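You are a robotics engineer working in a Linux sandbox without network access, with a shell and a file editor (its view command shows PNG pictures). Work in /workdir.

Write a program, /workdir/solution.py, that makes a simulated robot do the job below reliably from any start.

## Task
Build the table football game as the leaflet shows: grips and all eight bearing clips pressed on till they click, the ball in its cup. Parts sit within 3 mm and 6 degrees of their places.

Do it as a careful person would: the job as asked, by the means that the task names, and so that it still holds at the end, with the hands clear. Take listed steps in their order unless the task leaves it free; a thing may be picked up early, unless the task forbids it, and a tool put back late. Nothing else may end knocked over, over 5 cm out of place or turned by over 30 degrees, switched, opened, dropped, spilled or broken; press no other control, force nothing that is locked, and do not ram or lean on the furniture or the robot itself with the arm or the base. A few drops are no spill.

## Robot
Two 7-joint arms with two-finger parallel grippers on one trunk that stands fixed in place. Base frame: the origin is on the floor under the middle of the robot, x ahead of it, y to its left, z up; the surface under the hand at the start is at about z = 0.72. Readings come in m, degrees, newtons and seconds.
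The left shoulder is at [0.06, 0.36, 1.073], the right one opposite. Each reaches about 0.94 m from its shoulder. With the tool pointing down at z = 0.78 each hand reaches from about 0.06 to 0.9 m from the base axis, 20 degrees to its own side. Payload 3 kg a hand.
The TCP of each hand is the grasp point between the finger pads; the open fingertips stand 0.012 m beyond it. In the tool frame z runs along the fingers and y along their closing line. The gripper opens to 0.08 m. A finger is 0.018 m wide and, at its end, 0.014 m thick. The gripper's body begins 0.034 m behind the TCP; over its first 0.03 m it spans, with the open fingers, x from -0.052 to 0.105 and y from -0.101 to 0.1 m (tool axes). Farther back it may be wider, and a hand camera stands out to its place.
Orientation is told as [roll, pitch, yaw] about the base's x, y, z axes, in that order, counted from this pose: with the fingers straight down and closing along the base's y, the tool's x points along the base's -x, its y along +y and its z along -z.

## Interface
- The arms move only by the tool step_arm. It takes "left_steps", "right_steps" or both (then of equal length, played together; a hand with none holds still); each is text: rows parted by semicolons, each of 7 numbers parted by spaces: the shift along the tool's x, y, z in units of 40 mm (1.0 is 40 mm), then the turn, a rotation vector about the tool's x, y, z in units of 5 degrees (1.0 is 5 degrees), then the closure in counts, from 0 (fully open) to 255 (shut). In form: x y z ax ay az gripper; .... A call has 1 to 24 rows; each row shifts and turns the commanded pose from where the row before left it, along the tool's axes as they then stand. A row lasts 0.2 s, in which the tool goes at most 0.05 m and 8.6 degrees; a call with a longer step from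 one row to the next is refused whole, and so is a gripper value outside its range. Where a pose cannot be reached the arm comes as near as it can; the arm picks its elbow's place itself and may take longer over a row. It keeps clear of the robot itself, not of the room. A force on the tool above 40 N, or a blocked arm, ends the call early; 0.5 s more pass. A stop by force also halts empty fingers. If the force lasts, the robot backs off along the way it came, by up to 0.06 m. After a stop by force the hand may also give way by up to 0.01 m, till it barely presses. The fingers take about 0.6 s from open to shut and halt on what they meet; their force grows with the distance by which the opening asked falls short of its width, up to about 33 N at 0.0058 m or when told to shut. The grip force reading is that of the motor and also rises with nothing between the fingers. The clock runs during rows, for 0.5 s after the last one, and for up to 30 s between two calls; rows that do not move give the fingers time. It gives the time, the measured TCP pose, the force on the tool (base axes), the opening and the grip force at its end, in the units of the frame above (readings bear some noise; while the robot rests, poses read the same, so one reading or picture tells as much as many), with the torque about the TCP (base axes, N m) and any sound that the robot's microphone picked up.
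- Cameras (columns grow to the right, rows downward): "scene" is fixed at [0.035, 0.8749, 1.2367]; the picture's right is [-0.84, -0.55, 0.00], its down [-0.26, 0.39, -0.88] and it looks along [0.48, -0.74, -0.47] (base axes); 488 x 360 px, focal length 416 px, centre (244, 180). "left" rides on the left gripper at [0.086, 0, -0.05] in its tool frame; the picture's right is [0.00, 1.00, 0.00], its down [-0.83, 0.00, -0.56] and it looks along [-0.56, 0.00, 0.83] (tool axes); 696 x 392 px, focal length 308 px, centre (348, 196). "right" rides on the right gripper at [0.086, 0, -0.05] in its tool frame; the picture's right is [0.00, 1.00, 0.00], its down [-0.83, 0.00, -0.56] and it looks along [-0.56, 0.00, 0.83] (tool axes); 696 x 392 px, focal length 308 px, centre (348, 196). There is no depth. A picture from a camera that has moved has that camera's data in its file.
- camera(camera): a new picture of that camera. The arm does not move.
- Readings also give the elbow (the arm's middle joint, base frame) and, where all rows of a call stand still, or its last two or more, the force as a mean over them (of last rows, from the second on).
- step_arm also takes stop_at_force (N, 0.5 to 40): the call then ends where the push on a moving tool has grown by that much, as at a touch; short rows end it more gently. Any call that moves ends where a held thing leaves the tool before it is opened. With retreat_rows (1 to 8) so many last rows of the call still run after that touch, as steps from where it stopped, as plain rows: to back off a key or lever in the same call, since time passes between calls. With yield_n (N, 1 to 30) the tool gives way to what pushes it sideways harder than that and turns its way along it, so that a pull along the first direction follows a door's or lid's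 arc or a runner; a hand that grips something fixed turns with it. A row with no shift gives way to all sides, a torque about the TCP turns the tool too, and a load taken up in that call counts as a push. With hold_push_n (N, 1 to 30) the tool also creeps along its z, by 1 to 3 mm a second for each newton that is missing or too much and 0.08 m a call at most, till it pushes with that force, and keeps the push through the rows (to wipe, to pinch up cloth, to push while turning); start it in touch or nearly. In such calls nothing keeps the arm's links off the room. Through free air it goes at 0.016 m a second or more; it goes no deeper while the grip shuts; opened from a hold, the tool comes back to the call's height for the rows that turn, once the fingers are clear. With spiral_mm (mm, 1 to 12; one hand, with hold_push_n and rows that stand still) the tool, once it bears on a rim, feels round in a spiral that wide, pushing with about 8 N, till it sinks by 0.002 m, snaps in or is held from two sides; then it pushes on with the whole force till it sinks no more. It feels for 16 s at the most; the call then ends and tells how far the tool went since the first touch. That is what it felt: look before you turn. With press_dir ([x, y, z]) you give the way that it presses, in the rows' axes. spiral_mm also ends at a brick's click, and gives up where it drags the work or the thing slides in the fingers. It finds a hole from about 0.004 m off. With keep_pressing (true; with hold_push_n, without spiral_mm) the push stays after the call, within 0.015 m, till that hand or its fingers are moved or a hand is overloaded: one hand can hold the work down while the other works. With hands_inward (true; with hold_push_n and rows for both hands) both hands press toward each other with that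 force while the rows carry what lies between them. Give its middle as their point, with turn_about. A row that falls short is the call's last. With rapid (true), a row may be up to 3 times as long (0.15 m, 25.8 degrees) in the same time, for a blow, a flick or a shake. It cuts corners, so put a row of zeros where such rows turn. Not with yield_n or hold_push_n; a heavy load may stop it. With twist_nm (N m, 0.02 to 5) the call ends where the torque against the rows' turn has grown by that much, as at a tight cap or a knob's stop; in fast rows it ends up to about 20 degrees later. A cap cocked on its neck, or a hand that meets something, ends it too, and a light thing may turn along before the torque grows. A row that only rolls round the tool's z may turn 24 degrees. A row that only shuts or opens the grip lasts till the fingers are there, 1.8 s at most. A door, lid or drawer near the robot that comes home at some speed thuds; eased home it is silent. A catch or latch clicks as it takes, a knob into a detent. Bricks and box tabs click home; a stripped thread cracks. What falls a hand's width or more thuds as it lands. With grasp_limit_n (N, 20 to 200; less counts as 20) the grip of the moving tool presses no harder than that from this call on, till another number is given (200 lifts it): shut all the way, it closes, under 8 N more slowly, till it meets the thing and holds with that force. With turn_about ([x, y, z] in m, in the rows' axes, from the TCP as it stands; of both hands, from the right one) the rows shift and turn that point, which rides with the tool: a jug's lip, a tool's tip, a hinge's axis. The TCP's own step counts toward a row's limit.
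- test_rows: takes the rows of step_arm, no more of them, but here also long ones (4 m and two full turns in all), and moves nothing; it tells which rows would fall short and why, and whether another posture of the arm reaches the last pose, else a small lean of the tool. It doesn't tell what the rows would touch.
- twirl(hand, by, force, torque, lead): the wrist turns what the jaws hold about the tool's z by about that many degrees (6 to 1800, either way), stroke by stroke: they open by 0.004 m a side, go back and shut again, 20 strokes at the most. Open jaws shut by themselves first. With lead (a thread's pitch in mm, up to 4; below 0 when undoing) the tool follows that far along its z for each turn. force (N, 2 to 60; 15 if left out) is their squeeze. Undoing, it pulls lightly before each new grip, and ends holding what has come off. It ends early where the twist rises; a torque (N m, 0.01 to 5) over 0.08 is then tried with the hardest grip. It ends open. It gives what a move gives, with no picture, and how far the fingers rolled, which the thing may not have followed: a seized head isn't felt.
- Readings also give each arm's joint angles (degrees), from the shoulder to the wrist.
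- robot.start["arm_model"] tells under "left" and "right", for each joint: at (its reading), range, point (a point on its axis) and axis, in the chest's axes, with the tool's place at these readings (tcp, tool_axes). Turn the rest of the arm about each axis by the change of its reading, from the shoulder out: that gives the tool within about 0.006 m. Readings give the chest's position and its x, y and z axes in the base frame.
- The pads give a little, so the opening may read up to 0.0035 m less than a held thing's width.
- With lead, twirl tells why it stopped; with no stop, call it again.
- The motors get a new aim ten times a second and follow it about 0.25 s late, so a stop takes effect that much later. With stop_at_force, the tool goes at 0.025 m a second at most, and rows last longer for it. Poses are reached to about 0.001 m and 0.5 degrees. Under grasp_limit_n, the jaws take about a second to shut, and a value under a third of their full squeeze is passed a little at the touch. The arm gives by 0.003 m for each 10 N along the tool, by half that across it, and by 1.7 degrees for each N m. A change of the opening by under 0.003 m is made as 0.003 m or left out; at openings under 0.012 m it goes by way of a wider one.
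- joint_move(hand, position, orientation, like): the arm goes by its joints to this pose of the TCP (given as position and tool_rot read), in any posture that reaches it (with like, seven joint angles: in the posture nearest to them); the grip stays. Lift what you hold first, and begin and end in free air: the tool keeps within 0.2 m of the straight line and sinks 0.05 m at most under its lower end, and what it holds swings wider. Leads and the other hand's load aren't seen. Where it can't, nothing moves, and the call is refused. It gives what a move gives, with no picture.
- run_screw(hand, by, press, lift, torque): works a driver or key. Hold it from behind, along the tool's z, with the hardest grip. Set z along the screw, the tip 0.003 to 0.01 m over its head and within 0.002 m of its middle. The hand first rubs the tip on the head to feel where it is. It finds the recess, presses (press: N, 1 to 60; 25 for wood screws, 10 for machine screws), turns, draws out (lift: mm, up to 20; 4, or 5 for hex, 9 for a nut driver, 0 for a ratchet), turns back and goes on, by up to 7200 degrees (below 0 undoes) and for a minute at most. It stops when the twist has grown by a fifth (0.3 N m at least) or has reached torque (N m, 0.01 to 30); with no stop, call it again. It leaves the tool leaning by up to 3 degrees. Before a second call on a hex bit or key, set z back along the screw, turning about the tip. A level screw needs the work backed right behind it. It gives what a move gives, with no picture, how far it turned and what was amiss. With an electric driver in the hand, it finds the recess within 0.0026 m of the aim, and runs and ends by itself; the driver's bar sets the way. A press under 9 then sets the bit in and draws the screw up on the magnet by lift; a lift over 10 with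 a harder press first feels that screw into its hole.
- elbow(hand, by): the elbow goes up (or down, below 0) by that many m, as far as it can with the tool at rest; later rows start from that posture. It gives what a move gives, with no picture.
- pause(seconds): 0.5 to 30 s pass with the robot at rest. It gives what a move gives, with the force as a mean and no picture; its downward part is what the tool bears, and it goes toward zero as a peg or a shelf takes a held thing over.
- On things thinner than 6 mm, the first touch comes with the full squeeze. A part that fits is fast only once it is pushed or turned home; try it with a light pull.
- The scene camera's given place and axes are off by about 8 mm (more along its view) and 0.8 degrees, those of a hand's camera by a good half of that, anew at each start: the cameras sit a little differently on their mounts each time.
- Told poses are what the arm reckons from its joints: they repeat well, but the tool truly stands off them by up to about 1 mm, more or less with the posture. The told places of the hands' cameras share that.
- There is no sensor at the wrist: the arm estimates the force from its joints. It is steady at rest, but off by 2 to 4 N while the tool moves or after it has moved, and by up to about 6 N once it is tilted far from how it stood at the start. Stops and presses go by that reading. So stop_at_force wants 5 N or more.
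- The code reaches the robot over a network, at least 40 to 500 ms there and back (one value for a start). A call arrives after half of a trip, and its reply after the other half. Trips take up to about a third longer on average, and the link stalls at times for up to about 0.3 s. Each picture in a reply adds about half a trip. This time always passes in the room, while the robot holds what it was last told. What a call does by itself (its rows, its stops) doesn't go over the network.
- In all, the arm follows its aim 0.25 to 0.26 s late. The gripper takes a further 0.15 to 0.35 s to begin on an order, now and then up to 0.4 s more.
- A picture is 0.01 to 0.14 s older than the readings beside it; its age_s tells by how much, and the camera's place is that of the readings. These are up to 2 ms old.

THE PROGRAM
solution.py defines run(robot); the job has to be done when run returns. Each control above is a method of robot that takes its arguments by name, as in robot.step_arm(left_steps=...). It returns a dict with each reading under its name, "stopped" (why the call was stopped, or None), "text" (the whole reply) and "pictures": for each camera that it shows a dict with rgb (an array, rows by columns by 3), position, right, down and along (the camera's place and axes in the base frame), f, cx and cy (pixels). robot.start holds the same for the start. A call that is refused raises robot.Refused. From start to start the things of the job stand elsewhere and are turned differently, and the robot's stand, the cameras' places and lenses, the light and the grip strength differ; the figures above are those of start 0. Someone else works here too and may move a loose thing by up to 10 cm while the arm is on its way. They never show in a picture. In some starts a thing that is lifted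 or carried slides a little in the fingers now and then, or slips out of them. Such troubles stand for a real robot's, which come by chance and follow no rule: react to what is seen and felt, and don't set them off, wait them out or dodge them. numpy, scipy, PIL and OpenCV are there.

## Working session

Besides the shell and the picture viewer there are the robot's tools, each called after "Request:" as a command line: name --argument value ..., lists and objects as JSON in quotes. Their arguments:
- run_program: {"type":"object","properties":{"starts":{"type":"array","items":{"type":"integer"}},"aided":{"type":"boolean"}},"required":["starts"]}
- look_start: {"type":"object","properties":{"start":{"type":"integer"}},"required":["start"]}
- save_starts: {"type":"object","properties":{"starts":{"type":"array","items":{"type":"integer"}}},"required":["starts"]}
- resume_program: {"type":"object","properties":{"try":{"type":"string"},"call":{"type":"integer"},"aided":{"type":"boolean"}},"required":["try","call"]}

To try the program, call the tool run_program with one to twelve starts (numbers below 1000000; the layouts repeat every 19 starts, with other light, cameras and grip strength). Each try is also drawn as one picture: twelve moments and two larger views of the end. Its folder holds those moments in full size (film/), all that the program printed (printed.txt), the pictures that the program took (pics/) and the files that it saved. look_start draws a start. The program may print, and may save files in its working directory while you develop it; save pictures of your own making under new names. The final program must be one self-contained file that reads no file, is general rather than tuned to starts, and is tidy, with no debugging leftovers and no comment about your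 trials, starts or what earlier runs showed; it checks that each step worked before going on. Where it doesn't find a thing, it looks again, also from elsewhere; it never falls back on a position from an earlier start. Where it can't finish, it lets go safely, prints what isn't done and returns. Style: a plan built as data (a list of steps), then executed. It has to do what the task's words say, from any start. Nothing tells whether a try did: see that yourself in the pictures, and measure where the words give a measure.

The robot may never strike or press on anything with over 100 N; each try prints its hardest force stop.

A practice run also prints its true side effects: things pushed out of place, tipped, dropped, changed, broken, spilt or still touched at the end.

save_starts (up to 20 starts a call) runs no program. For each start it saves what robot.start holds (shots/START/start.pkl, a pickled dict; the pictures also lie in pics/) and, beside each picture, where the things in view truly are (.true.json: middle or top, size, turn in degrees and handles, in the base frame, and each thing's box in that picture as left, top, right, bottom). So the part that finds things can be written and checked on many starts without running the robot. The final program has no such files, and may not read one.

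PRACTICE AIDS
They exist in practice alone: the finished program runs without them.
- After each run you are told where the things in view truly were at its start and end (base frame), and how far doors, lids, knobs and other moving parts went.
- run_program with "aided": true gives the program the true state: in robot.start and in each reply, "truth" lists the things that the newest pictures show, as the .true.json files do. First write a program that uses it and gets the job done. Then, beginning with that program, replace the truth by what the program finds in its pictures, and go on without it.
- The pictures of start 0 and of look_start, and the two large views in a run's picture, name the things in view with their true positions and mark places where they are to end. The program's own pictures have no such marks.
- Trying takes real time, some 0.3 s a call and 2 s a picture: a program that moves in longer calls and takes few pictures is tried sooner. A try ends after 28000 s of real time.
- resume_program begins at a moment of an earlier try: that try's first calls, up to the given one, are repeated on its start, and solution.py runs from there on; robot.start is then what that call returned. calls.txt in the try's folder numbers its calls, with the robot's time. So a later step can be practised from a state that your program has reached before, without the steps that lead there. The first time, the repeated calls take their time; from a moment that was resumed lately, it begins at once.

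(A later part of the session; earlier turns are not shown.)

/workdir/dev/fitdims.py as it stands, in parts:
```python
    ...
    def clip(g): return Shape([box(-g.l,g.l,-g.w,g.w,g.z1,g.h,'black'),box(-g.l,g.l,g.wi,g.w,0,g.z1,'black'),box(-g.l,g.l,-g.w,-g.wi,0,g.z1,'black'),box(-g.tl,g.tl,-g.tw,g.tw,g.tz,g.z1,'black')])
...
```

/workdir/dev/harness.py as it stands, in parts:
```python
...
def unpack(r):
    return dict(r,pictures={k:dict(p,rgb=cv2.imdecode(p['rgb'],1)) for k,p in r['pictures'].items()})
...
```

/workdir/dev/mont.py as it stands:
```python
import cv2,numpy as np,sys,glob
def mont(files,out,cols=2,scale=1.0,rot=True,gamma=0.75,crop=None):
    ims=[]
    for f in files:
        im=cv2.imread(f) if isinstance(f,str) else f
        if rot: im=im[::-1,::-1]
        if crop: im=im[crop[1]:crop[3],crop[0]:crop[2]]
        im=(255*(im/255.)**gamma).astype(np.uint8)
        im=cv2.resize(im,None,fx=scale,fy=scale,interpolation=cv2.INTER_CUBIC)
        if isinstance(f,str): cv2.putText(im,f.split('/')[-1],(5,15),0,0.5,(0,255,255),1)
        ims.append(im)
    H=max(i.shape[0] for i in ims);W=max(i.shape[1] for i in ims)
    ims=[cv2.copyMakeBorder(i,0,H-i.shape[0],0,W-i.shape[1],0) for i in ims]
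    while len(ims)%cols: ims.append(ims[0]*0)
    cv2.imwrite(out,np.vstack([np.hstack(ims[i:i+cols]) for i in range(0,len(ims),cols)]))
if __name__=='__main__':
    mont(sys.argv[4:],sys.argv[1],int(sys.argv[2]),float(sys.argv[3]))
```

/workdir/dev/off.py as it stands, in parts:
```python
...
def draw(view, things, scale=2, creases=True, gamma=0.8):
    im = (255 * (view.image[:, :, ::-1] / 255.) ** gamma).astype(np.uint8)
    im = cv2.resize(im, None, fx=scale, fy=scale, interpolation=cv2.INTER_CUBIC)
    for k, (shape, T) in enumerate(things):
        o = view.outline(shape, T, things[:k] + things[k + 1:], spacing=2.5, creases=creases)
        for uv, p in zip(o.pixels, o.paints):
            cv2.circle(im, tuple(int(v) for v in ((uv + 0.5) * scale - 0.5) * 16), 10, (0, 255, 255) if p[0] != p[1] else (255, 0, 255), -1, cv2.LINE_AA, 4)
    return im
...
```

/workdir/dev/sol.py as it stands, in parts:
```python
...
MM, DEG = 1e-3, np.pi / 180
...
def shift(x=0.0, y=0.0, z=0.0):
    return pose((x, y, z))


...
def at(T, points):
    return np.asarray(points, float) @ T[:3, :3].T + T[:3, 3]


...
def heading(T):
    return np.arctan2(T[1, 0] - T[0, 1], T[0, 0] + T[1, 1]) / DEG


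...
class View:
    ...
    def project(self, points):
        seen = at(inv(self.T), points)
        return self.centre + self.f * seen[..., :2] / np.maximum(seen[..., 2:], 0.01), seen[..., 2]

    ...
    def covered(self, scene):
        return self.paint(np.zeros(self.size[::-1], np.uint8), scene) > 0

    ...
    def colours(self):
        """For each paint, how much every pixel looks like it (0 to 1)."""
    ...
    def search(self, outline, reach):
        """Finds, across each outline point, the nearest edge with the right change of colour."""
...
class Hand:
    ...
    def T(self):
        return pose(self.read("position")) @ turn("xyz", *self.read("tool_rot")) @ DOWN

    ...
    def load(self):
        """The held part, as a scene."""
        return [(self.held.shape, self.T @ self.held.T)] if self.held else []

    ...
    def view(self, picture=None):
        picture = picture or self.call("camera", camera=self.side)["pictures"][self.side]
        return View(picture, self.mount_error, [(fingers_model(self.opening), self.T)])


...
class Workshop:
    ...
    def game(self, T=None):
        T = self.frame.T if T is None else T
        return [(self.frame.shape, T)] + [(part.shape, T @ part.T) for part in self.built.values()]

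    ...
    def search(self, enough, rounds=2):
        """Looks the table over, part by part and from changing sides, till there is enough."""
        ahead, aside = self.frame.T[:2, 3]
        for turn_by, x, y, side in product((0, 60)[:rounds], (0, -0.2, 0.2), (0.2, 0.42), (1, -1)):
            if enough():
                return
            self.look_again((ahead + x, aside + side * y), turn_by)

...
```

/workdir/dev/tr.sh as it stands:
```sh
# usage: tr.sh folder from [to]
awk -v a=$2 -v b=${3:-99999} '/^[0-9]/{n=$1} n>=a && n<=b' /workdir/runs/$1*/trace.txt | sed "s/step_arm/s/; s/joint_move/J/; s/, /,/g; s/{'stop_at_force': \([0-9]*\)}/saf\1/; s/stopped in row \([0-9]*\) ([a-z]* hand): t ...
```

```bash
cd /workdir; for s in 1 2 3 4; do echo == $s; grep -E '# (rod|pressed)' runs/020_start$s/trace.txt | sed 's/   # //; s/pressed //' | tr '\n' ';'; echo; grep -E '# seated' runs/020_start$s/trace.txt | awk '{printf "%s %s/%s; ", $3,$4,$5}'; echo; done
```

```text
== 1
True 20N 1.3mm;True 24N 1.1mm;True 23N 1.4mm;True 16N 1.3mm;True 20N 1.0mm;True 17N 1.2mm;True 20N 1.5mm;True 24N 9.2mm;True 14N 7.7mm;True 13N 15.9mm;True 15N 8.4mm;rod 0.77 122 -1.8mm 15.5deg;rod 0.84 119 0.7mm -15.3deg;rod 0.87 93 0.8mm 1.6deg;rod 0.81 196 -0.0mm 7.6deg;rod 0.76 143 -0.6mm 1.8deg;rod 0.86 198 -3.4mm -12.4deg;rod 0.77 138 -0.8mm -1.4deg;rod 0.81 95 -0.5mm 4.2deg;rod 0.77 123 1.0mm 15.8deg;rod 0.73 99 0.1mm -1.9deg;
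goal 0.76/99; goal 0.80/96; keeper 0.55/125; striker 0.44/204; striker 0.41/211; keeper 0.61/143; clip 0.83/83; clip 0.71/85; clip 0.66/89; clip 0.64/97; clip 0.71/98; clip 0.80/96; clip 0.56/100; grip 0.86/108; grip 0.88/107; grip 0.98/104; grip 0.98/104; ball 0.94/90; 
== 2
True 17N 1.1mm;True 16N 1.1mm;True 22N 1.4mm;True 21N 1.1mm;True 15N 1.3mm;True 18N 1.3mm;True 16N 1.4mm;True 21N 1.4mm;True 16N 7.6mm;True 17N 9.0mm;True 12N 6.2mm;True 18N 17.2mm;rod 0.83 119 -2.4mm -15.5deg;rod 0.69 125 -0.0mm 11.6deg;rod 0.80 125 -0.1mm -15.3deg;rod 0.74 121 0.2mm 13.2deg;rod 0.84 124 1.8mm -15.3deg;rod 0.87 66 -0.5mm 1.6deg;rod 0.85 213 0.1mm 12.3deg;rod 0.72 148 -0.0mm 0.8deg;rod 0.79 139 -2.4mm -1.5deg;rod 0.82 132 -0.3mm 0.8deg;rod 0.80 127 0.2mm 15.7deg;rod 0.71 100 0.5mm -2.2deg;
goal 0.77/98; keeper 0.55/110; striker 0.83/204; striker 0.82/240; keeper 0.53/111; clip 0.76/99; clip 0.62/89; clip 0.65/90; clip 0.62/98; clip 0.86/95; clip 0.74/97; clip 0.67/96; clip 0.69/95; grip 0.88/108; grip 0.86/108; grip 0.98/109; grip 0.98/108; ball 0.98/100; 
== 3
True 17N 1.2mm;True 22N 1.2mm;True 24N 1.3mm;True 18N 1.2mm;True 18N 1.5mm;True 18N 1.2mm;True 19N 1.5mm;True 17N 7.7mm;True 15N 12.7mm;True 11N 6.4mm;True 18N 8.5mm;rod 0.78 143 -3.3mm 15.2deg;rod 0.77 108 -0.2mm -3.3deg;rod 0.74 147 -0.2mm 0.4deg;rod 0.86 209 -2.3mm -12.8deg;rod 0.77 147 -0.4mm 0.1deg;rod 0.81 128 -1.6mm -15.1deg;rod 0.79 74 -0.6mm 2.2deg;
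goal 0.93/100; goal 0.72/169; keeper 0.78/120; striker 0.79/210; striker 0.69/297; keeper 0.61/105; clip 0.75/83; clip 0.59/91; clip 0.56/103; clip 0.17/101; clip 0.95/85; clip 0.18/108; clip 0.90/82; grip 0.73/112; grip 0.77/109; grip 0.98/110; grip 0.98/108; ball 0.97/88; 
== 4
True 19N 1.3mm;True 20N 1.1mm;True 16N 1.4mm;True 20N 1.2mm;True 21N 1.4mm;True 20N 1.4mm;True 19N 1.3mm;True 20N 1.4mm;True 19N 8.2mm;True 10N 6.8mm;True 19N 8.8mm;True 16N 9.1mm;rod 0.90 132 -1.3mm -15.2deg;rod 0.84 131 -0.5mm 15.1deg;rod 0.82 111 0.9mm -2.2deg;rod 0.75 160 -1.3mm -0.6deg;rod 0.80 137 -3.9mm -0.3deg;rod 0.81 192 0.2mm 1.0deg;rod 0.79 128 -0.6mm 15.5deg;rod 0.72 115 -0.3mm -4.7deg;rod 0.82 124 -0.9mm 15.6deg;rod 0.73 104 0.7mm -2.4deg;
goal 0.95/94; keeper 0.73/166; striker 0.81/240; striker 0.33/216; keeper 0.53/155; clip 0.74/91; clip 0.61/86; clip 0.66/122; clip 0.58/90; clip 0.90/121; clip 0.88/125; clip 0.93/89; clip 0.98/102; grip 0.88/108; grip 0.85/110; grip 0.92/113; grip 0.98/112; ball 0.92/105; 
```

```bash
cd /workdir; cat > dev/loads.py <<'E'
import sys,re,glob
for f in sorted(sum((glob.glob(f'/workdir/runs/{a}*/trace.txt') for a in sys.argv[1:]),[])):
    out=[];first=True;n=0
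    for l in open(f):
        if l[0].isdigit(): n=l.split()[0]
        if '# take' in l: first=True
        m=re.search(r'# load (\w+) \[(.*?)\] (\d+) w(\S+) \[(.*?)\] ?(.*)',l)
        if m:
            sc=max(map(float,m[2].split(','))); d=[float(x) for x in m[5].split(',')]
            tr=re.search(r'\[(.*?)\] tilt(\d+)',m[6]); t=''
            if tr:
                v=[float(x) for x in tr[1].split(',')]; t=f' T{v[2]:.1f}'+(f'/xy{(v[0]**2+v[1]**2)**.5:.0f}' if abs(v[0])+abs(v[1])>2.5 else '')+(f'/{tr[2]}deg' if tr[2] not in('0','90') else '')
            out.append((f'| {n}{m[1][:2]} ' if first else '> ')+f'{sc:.2f} {d[1]:.1f}'+(f' {d[2]:.1f}d' if abs(d[2])>0.3 else '')+('' if first and '/' not in t else t)); first=False
    print(f.split('/')[-2],' '.join(out))
E
python dev/loads.py 020
```

```text
020_start1 | 129cl 0.63 -0.4 | 148cl 0.68 -3.2 T0.0/xy5 | 167ba 0.95 -0.1 | 186go 0.73 0.5 > 0.58 -1.1 T-0.2 | 214go 0.88 0.1 > 0.93 -0.3 T0.3 | 236ke 0.82 -2.3 1.5d > 0.69 -0.6 0.3d T-0.4 | 254st 0.77 -1.4 0.4d > 0.45 -0.8 -0.4d T-0.7 | 274st 0.87 -0.3 1.0d > 0.82 -0.3 0.5d T0.5 | 292ke 0.75 -2.0 0.8d > 0.47 2.0 -1.0d T0.2 | 316cl 0.70 -0.5 > 0.83 -0.8 | 342cl 0.41 1.1 > 0.63 0.1 | 372cl 0.66 -0.5 > 0.70 0.3 T-0.8 | 408cl 0.67 1.0 > 0.64 -1.5 T0.4 | 434cl 0.52 1.0 > 0.62 -0.5 T-0.6 | 461cl 0.60 -0.4 > 0.77 1.2 | 504cl 0.65 -0.5 > 0.69 1.6 T0.5/1deg | 564gr 0.95 -0.0 0.4d > 0.93 0.2 T-0.2 > 0.90 0.2 T-0.2 | 611gr 0.87 -0.1 0.4d > 0.95 0.5 T-0.1 > 0.91 0.1 T-0.4 | 656gr 0.93 0.0 0.8d > 0.92 -0.1 T0.1 > 0.92 -0.0 T0.1 | 707gr 0.91 -0.3 0.7d > 0.92 0.2 T0.1 > 0.95 0.2 T-0.2 | 827ba 0.87 0.0 > 0.89 -0.3 T-0.2
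020_start2 | 49cl 0.33 -1.7 | 66cl 0.00 0.0 | 85cl 0.83 -0.1 | 102cl 0.82 0.9 T-0.0/2deg | 119go 0.62 -6.0 T0.2/xy9 | 163go 0.81 0.4 > 0.95 -0.7 T0.4 | 191ke 0.92 -0.6 -1.0d > 0.85 -0.2 T0.5 | 209st 0.85 0.8 -1.2d > 0.87 0.5 -0.9d T0.5 | 229st 0.86 -0.5 > 0.86 1.4 -2.2d T-0.9 | 282st 0.64 -0.2 0.5d > 0.46 0.8 0.5d T-0.4/91deg | 300ke 0.82 -0.4 > 0.58 0.5 T0.4 | 318cl 0.63 1.3 > 0.79 -0.3 | 361cl 0.66 -0.5 > 0.68 0.6 | 386cl 0.70 -0.6 > 0.56 0.8 | 413cl 0.69 -0.3 > 0.78 1.6 | 442cl 0.68 0.9 > 0.83 -0.3 T-0.4 | 481cl 0.68 1.1 > 0.83 -0.1 T-0.3 | 506cl 0.66 -0.6 > 0.63 1.2 T-0.8 | 531cl 0.69 -0.2 > 0.62 1.4 T0.2 | 561gr 0.97 -0.1 1.6d > 0.94 -0.3 T-0.3 > 0.93 -0.1 -0.8d T-0.4 | 606gr 0.96 -0.3 0.6d > 0.93 -0.2 T0.1 > 0.95 -0.1 T-0.2 | 654gr 0.94 -0.2 1.0d > 0.98 -0.1 -0.3d T0.2 > 0.98 -0.4 -0.5d T-0.3 | 701gr 0.96 0.1 0.9d > 0.98 -0.1 T-0.0 > 0.98 -0.0 T-0.2 | 865ba 0.72 -0.5 > 0.88 -0.5 T0.2
020_start3 | 49gr 0.29 1.2 -0.5d | 68cl 0.79 -0.1 | 85cl 0.66 0.9 | 102go 0.57 1.5 T0.2/xy3 > 0.57 -4.2 T-3.5/xy3 | 131go 0.62 -0.2 > 0.79 0.5 T0.3 | 151ke 0.75 -1.2 -0.4d > 0.78 -1.0 2.5d T0.4 | 169st 0.84 0.4 > 0.86 0.5 -0.4d T0.6 | 189st 0.88 2.4 -4.2d > 0.84 0.6 -0.4d T0.0 | 207ke 0.91 -1.6 1.0d > 0.67 0.6 -1.9d T0.1 | 231cl 0.72 1.1 > 0.88 0.7 | 307cl 0.64 1.6 > 0.63 -0.2 | 350cl 0.77 -0.6 > 0.29 2.4 | 385cl 0.66 -0.8 > 0.61 2.6 T-0.3 | 420cl 0.68 1.1 > 0.63 -0.0 T-1.1 | 463cl 0.64 0.3 > 0.65 -0.0 T0.6 | 488cl 0.65 -0.4 > 0.87 -0.4 T-0.6 | 515cl 0.82 0.5 > 0.74 1.2 > 0.78 -0.2 | 560gr 0.94 -0.0 1.1d > 0.97 -0.2 -0.3d T-0.2 > 0.96 0.1 T-0.2 | 608gr 0.93 -0.4 1.0d > 0.91 0.5 T0.4 > 0.94 -0.1 T-0.3 | 660gr 0.94 -0.3 0.7d > 0.92 -1.1 -0.9d T-1.2/91deg > 0.92 -0.1 T0.2/91deg | 707gr 0.88 0.1 1.1d > 0.90 -0.1 T0.1 > 0.91 0.5 T0.5/xy2 | 799ba 0.92 -0.1 > 0.84 1.4 T-0.4 | 830ba 0.78 -0.2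 T0.1/1deg > 0.92 0.2 T0.4/1deg
020_start4 | 57gr 0.33 -4.6 | 76cl 0.61 0.7 | 93cl 0.68 -0.2 | 112go 0.83 0.2 > 0.91 -0.5 T0.7 | 146go 0.96 0.1 | 362ke 0.87 -0.1 -0.4d > 0.73 -1.9 3.1d T-0.3 | 380st 0.82 0.5 -0.8d > 0.86 0.2 -0.3d T-0.7 | 400st 0.86 1.1 -1.2d > 0.84 -0.3 0.5d T-0.7 | 421ke 0.55 -0.8 1.0d > 0.47 1.5 1.2d T0.4 | 445cl 0.45 0.7 > 0.70 0.4 | 489cl 0.67 -0.2 > 0.74 2.2 | 526cl 0.69 0.1 > 0.73 1.6 T0.3 | 554cl 0.70 -0.3 > 0.55 2.1 | 592cl 0.85 -0.8 > 0.84 0.5 T0.3 | 617cl 0.63 -0.0 > 0.65 1.4 T-0.0 | 642cl 0.75 -0.8 > 0.76 -0.1 T-0.3 | 670cl 0.54 -0.4 | 694cl 0.63 1.1 > 0.76 -0.9 | 733gr 0.93 -0.1 0.4d > 0.96 0.4 T0.3 > 0.97 0.3 -0.4d T0.1 | 779gr 0.97 -0.2 1.0d > 0.96 -0.2 T-0.2 > 0.96 -0.8 -2.2d T-1.1 | 838gr 0.76 -0.6 0.8d > 0.97 -1.8 0.5d T-1.2 | 881gr 0.97 1.1 -0.9d > 0.97 -0.5 T0.4 > 0.97 -2.0 T-1.3 | 1004ba 0.74 -0.4 > 0.88 0.7 T-0.4
```

```bash
cd /workdir; sh dev/tr.sh 020_start2 112 118 170; sh dev/tr.sh 020_start2 125 134 170; python dev/mont.py tmp/a.png 2 0.6 runs/020_start2/v{115_goal,119_load,133_goal,143_goal}.jpg
```

```text
112 s  t189.6 r p[469.5,-319.9,870.1] r[0.1,0.2,134.8] F[1.0,-1.5,-1.2] w79.4 
113 J  t192.1 r p[754.8,-319.4,870.1] r[0.2,0.1,169.5] F[0.1,-1.4,0.2] w79.4 
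114 s  t193.5 r p[754.8,-319.8,826.5] r[0.2,0.2,169.4] F[0.0,-0.9,-0.8] w79.4 
115 camera right
   # inspect goal 0.78 1132 [-0.44,1.12,0.0,0.0,0.0,-2.13]
116 s  t195.3 r p[756.1,-320.5,826.9] r[0.2,0.2,169.4] F[-0.4,-1.3,-1.1] w69.3 
117 s saf7 t198.5 r p[756.3,-319.9,763.2] r[0.2,0.2,169.4] F[0.2,-2.0,-0.7] w69.3 
118 s  t200.4 r p[756.3,-319.8,763.3] r[0.1,0.2,169.4] F[0.3,-2.0,-0.9] w31.9 
125 s saf15 t217.4 r p[780.3,-250.0,858.5] r[0.2,0.1,-89.9] F[1.3,-2.1,-0.8] w31.9 
   # set down goal [0.78,-0.25,0.72] 90.0
126 s  t218.5 r p[779.3,-249.9,894.4] r[0.1,0.0,-89.9] F[0.0,-1.4,-0.5] w31.9 
127 J  t221.4 r p[779.7,-249.9,895.6] r[-0.2,0.0,-0.1] F[-1.1,-2.2,-0.7] w31.9 
128 s  t222.6 r p[779.7,-250.0,858.4] r[-0.1,0.0,-0.1] F[0.0,-2.4,-1.1] w31.9 
129 s saf6 t226.4 r p[780.0,-249.5,775.4] r[-0.1,0.0,-0.1] F[-1.5,-2.2,0.2] w31.9 
130 s saf6 t228.0 r p[780.3,-249.5,762.9] r[-0.2,0.0,-0.1] F[-0.2,-1.1,3.1] w31.9 
131 s  t229.4 r p[780.3,-249.6,761.1] r[-0.2,0.0,-0.1] F[-1.1,-1.0,0.6] w69.1 
132 s  t230.8 r p[780.0,-250.1,827.2] r[-0.2,0.0,-0.1] F[-0.2,-1.1,0.8] w69.1 
133 camera right
   # inspect goal 0.98 1149 [1.47,8.19,-0.0,0.0,-0.0,-5.83]
134 s  t232.1 r p[779.4,-249.8,869.5] r[-0.2,0.0,-0.1] F[1.4,-1.9,-0.2] w80.1 
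```

View /workdir/tmp/a.png

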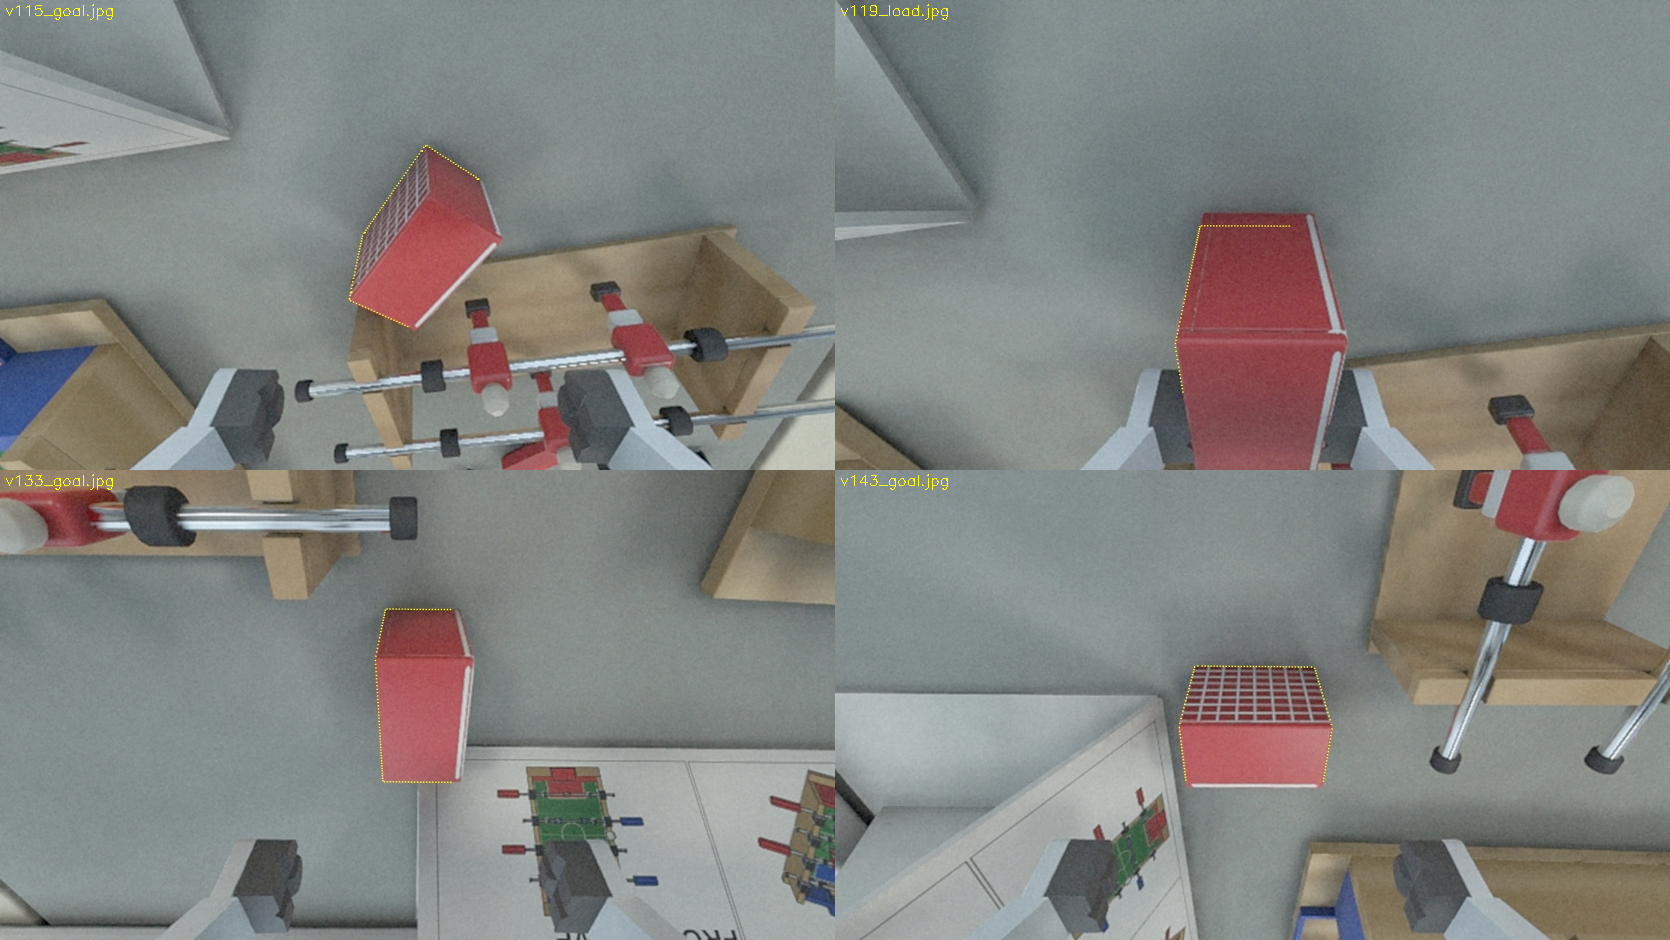

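```bash
cd /workdir; export OMP_NUM_THREADS=1 OPENBLAS_NUM_THREADS=1; cat >> dev/off.py <<'E'
def states(folder):
    return sorted(int(f.split('_')[-1][:-4]) for f in glob.glob(glob.glob(f'/workdir/runs/{folder}*')[0]+'/state_*.pkl'))
_L={}
def shop_at(folder,n,cls=None):
    """Builder with the last state saved before call n, readings up to n; plus hand and view if n is a camera call"""
    import harness,sol
    path=glob.glob(f'/workdir/runs/{folder}*')[0]
    k0=max([k for k in states(folder) if k<=n] or [states(folder)[0]])
    st=pickle.load(open(f'{path}/state_{k0}.pkl','rb'))
    if path not in _L: _L[path]=harness.load(path)
    L=_L[path]
    last=max(int(l.split()[0]) for l in open(path+'/trace.txt') if l[0].isdigit())
    k=len(L)-1-(last-n)
    class R: start=dict(st['readings']); Refused=Exception
    shop=(cls or Builder)(R); shop.__dict__.update(st['shop'])
    for h,d in zip(shop.hands,st['hands']): h.__dict__.update(d)
    for name,a,r in L[1:k+1]:
        if isinstance(r,dict): shop.readings.update({x:y for x,y in r.items() if x!='pictures'})
    name,a,r=L[k]
    if name!='camera': return shop,None,None
    hand=shop.hands[a['camera']=='right']
    return shop,hand,hand.view(harness.unpack(r)['pictures'][hand.side])
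def cams(folder):
    return [int(l.split()[0]) for l in open(glob.glob(f'/workdir/runs/{folder}*/trace.txt')[0]) if l[0].isdigit() and l.split()[1]=='camera']
def wire(im,view,pts,color=(0,255,255),scale=1):
    pts=np.array(pts); P=np.vstack([np.linspace(a,b,40) for a,b in zip(pts,np.roll(pts,-1,0))])
    uv,d=view.project(P)
    for p in uv[d>0.03]: cv2.circle(im,tuple(int(x) for x in np.clip((p+.5)*scale,-1e4,1e4)),1,color,-1)
E
cat > tmp/a.py <<'E'
import sys; sys.path.insert(0,'/workdir/dev')
from off import *
ims=[]
for f,ns in (('020_start2',(133,140,143)),('020_start1',None),('020_start4',None)):
    for n in ns or [cams(f)[k] for k in (0,3,5)]:
        shop,hand,v=shop_at(f,n); lf=[t for t in shop.things if t.kind=='leaflet'][0]
        im=draw(v,[],1); wire(im,v,at(lf.T,np.array([(0,-213,0),(0,213,0),(153,213,265),(153,-213,265)])*MM)); ims.append(im)
    print(f,lf.T[:3,3],heading(lf.T),lf.score)
mont(ims,'/workdir/tmp/a.png',3,0.9,True,1)
E
python tmp/a.py
```

```text
020_start2 [0.806 0.02  0.72 ] -2.0 64.681564
020_start1 [ 0.798 -0.1    0.72 ] -6.000000000000001 69.81133
020_start4 [ 0.754 -0.02   0.72 ] -2.0 76.256645
```

View /workdir/tmp/a.png

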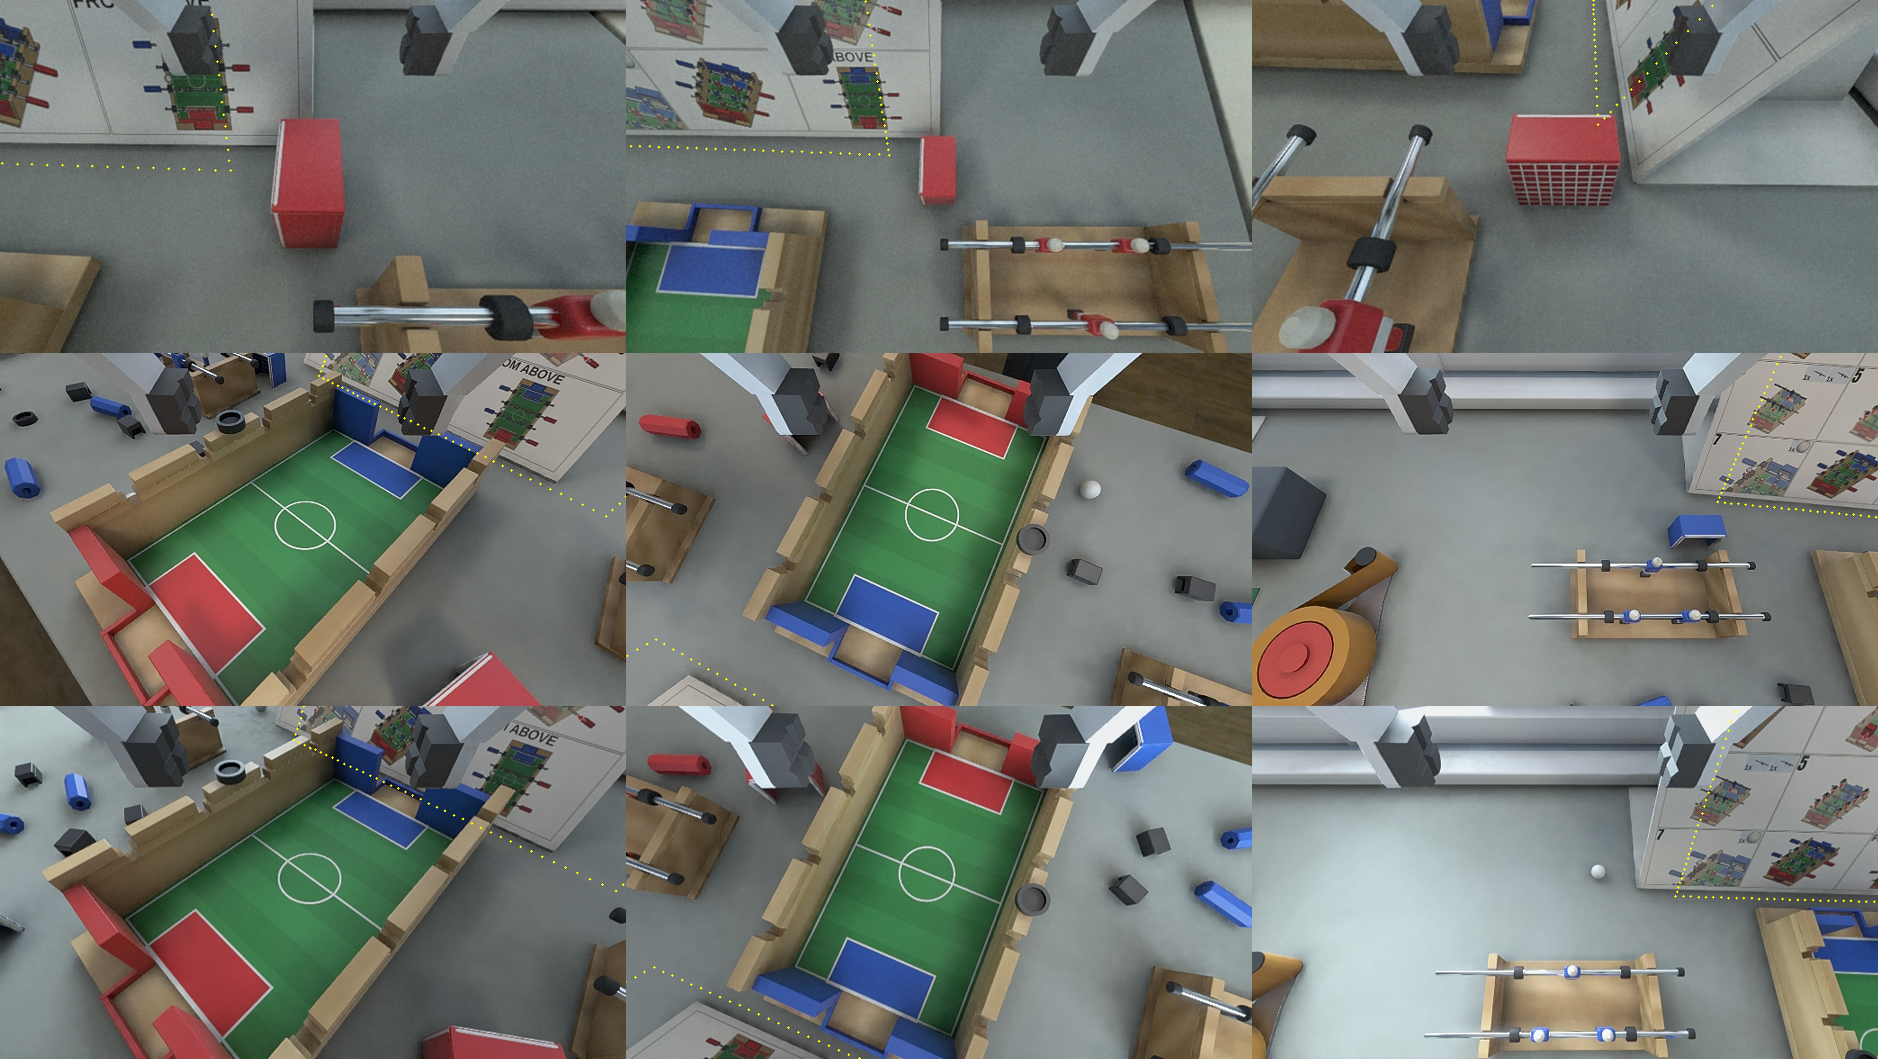

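```bash
cd /workdir; export OMP_NUM_THREADS=1 OPENBLAS_NUM_THREADS=1; cat > tmp/a.py <<'E'
import sys; sys.path.insert(0,'/workdir/dev')
from off import *
ims=[]
f='020_start2'
for n in [cams(f)[k] for k in (0,1,5,6,7,11)]:
    shop,hand,v=shop_at(f,n); lf=[t for t in shop.things if t.kind=='leaflet'][0]
    up,ac=np.mgrid[330:-30:-1,300:-300:-1]
    uv,d=v.project(at(lf.T,np.stack([0.5*up,ac,0.866*up],-1)*MM))
    im=cv2.remap(v.image[...,::-1].astype(np.uint8),uv.astype(np.float32),None,cv2.INTER_LINEAR)
    for u,c in {8: 41, 30: 4, 52: 4, 75: 4, 97: 41, 119: 4, 141: 4, 164: 4, 186: 41}.items():
        for a in np.linspace(-203,203,c): cv2.circle(im,(int(300-a),330-u),1,(0,0,255),-1)
    ims.append(im)
mont(ims,'/workdir/tmp/a.png',3,1,False,1)
E
python tmp/a.py
```

```text
(no output)
```

View /workdir/tmp/a.png

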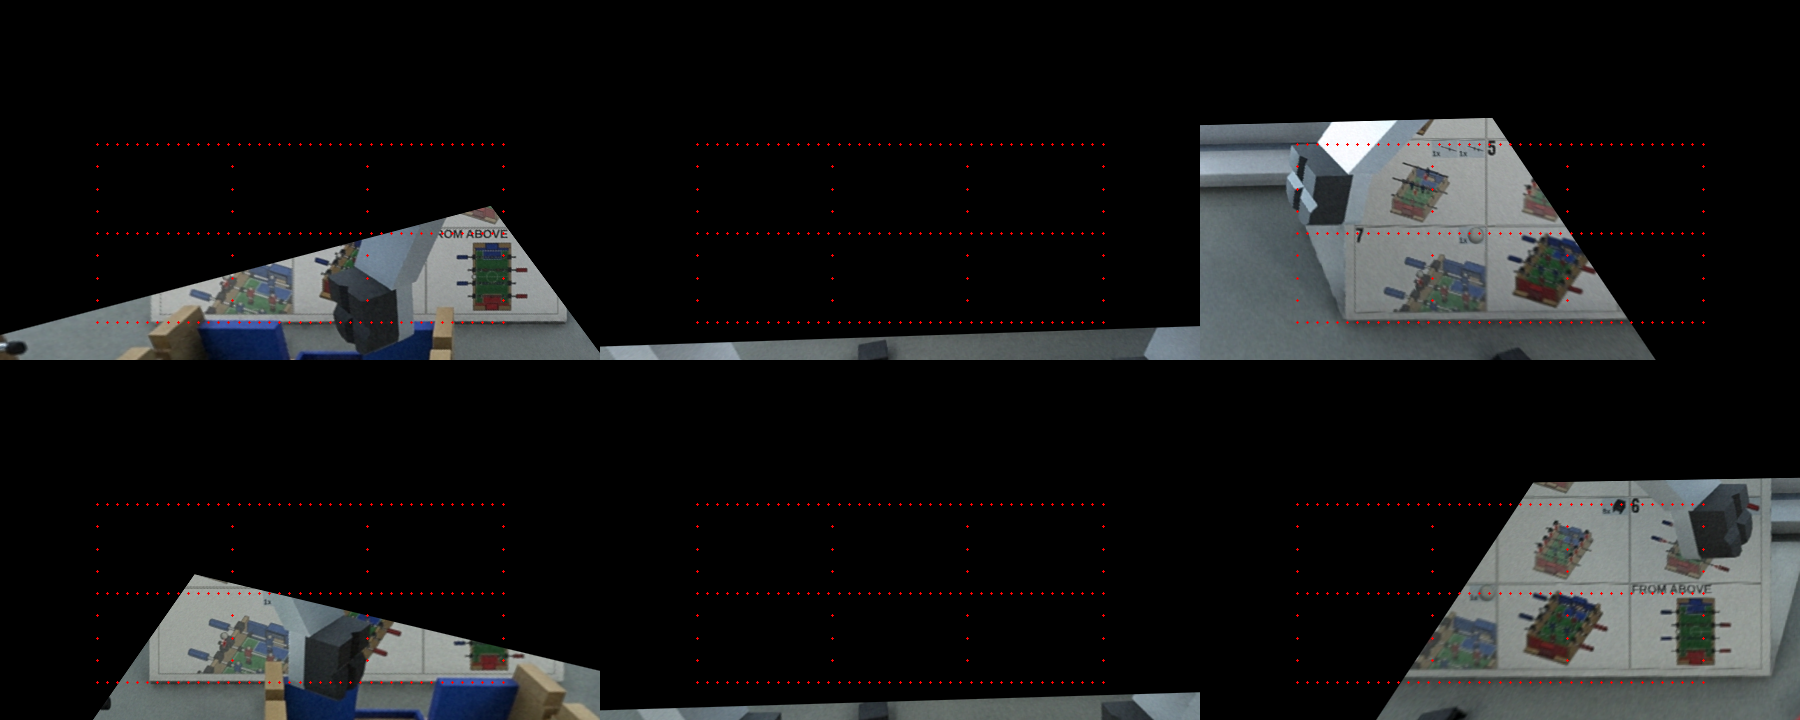

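```bash
cd /workdir; export OMP_NUM_THREADS=1 OPENBLAS_NUM_THREADS=1; cat > tmp/a.py <<'E'
import sys; sys.path.insert(0,'/workdir/dev')
from off import *
ims=[]
f='020_start2'
vs=[shop_at(f,n)[2] for n in [cams(f)[k] for k in (0,5,6,11)]+[133,140]]
shop=shop_at(f,cams(f)[0])[0]
lf=[t for t in shop.things if t.kind=='leaflet'][0]
up,ac=np.mgrid[300:-20:-1,260:-260:-1]
def rect(v,T,img):
    uv,d=v.project(at(T,np.stack([0.5*up,ac,0.866*up],-1)*MM))
    return cv2.remap(img,uv.astype(np.float32),None,cv2.INTER_LINEAR)
def mosaic(T,get):
    w=[rect(v,T,(~v.covered(v.hand+shop.game())).astype(np.float32)) for v in vs]
    return sum(rect(v,T,get(v))*k[...,None] for v,k in zip(vs,w))/(sum(w)[...,None]+1e-3)
for dx in (8,12,16):
    T=lf.T@shift(dx*MM,-58*MM)
    im=mosaic(T,lambda v:v.image[...,::-1].copy()).astype(np.uint8)
    for u,c in {8: 41, 30: 4, 52: 4, 75: 4, 97: 41, 119: 4, 141: 4, 164: 4, 186: 41}.items():
        for a in np.linspace(-203,203,c): cv2.circle(im,(int(260-a),300-u),0,(0,0,255),-1)
    ims.append(im)
T=lf.T@shift(12*MM,-58*MM)
for name in ('green','red','wood'):
    ims.append(mosaic(T,lambda v:np.dstack([v.colours[name].astype(np.float32)*255]*3)).astype(np.uint8))
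mont(ims,'/workdir/tmp/a.png',3,1.2,False,1)
E
python tmp/a.py
```

```text
(no output)
```

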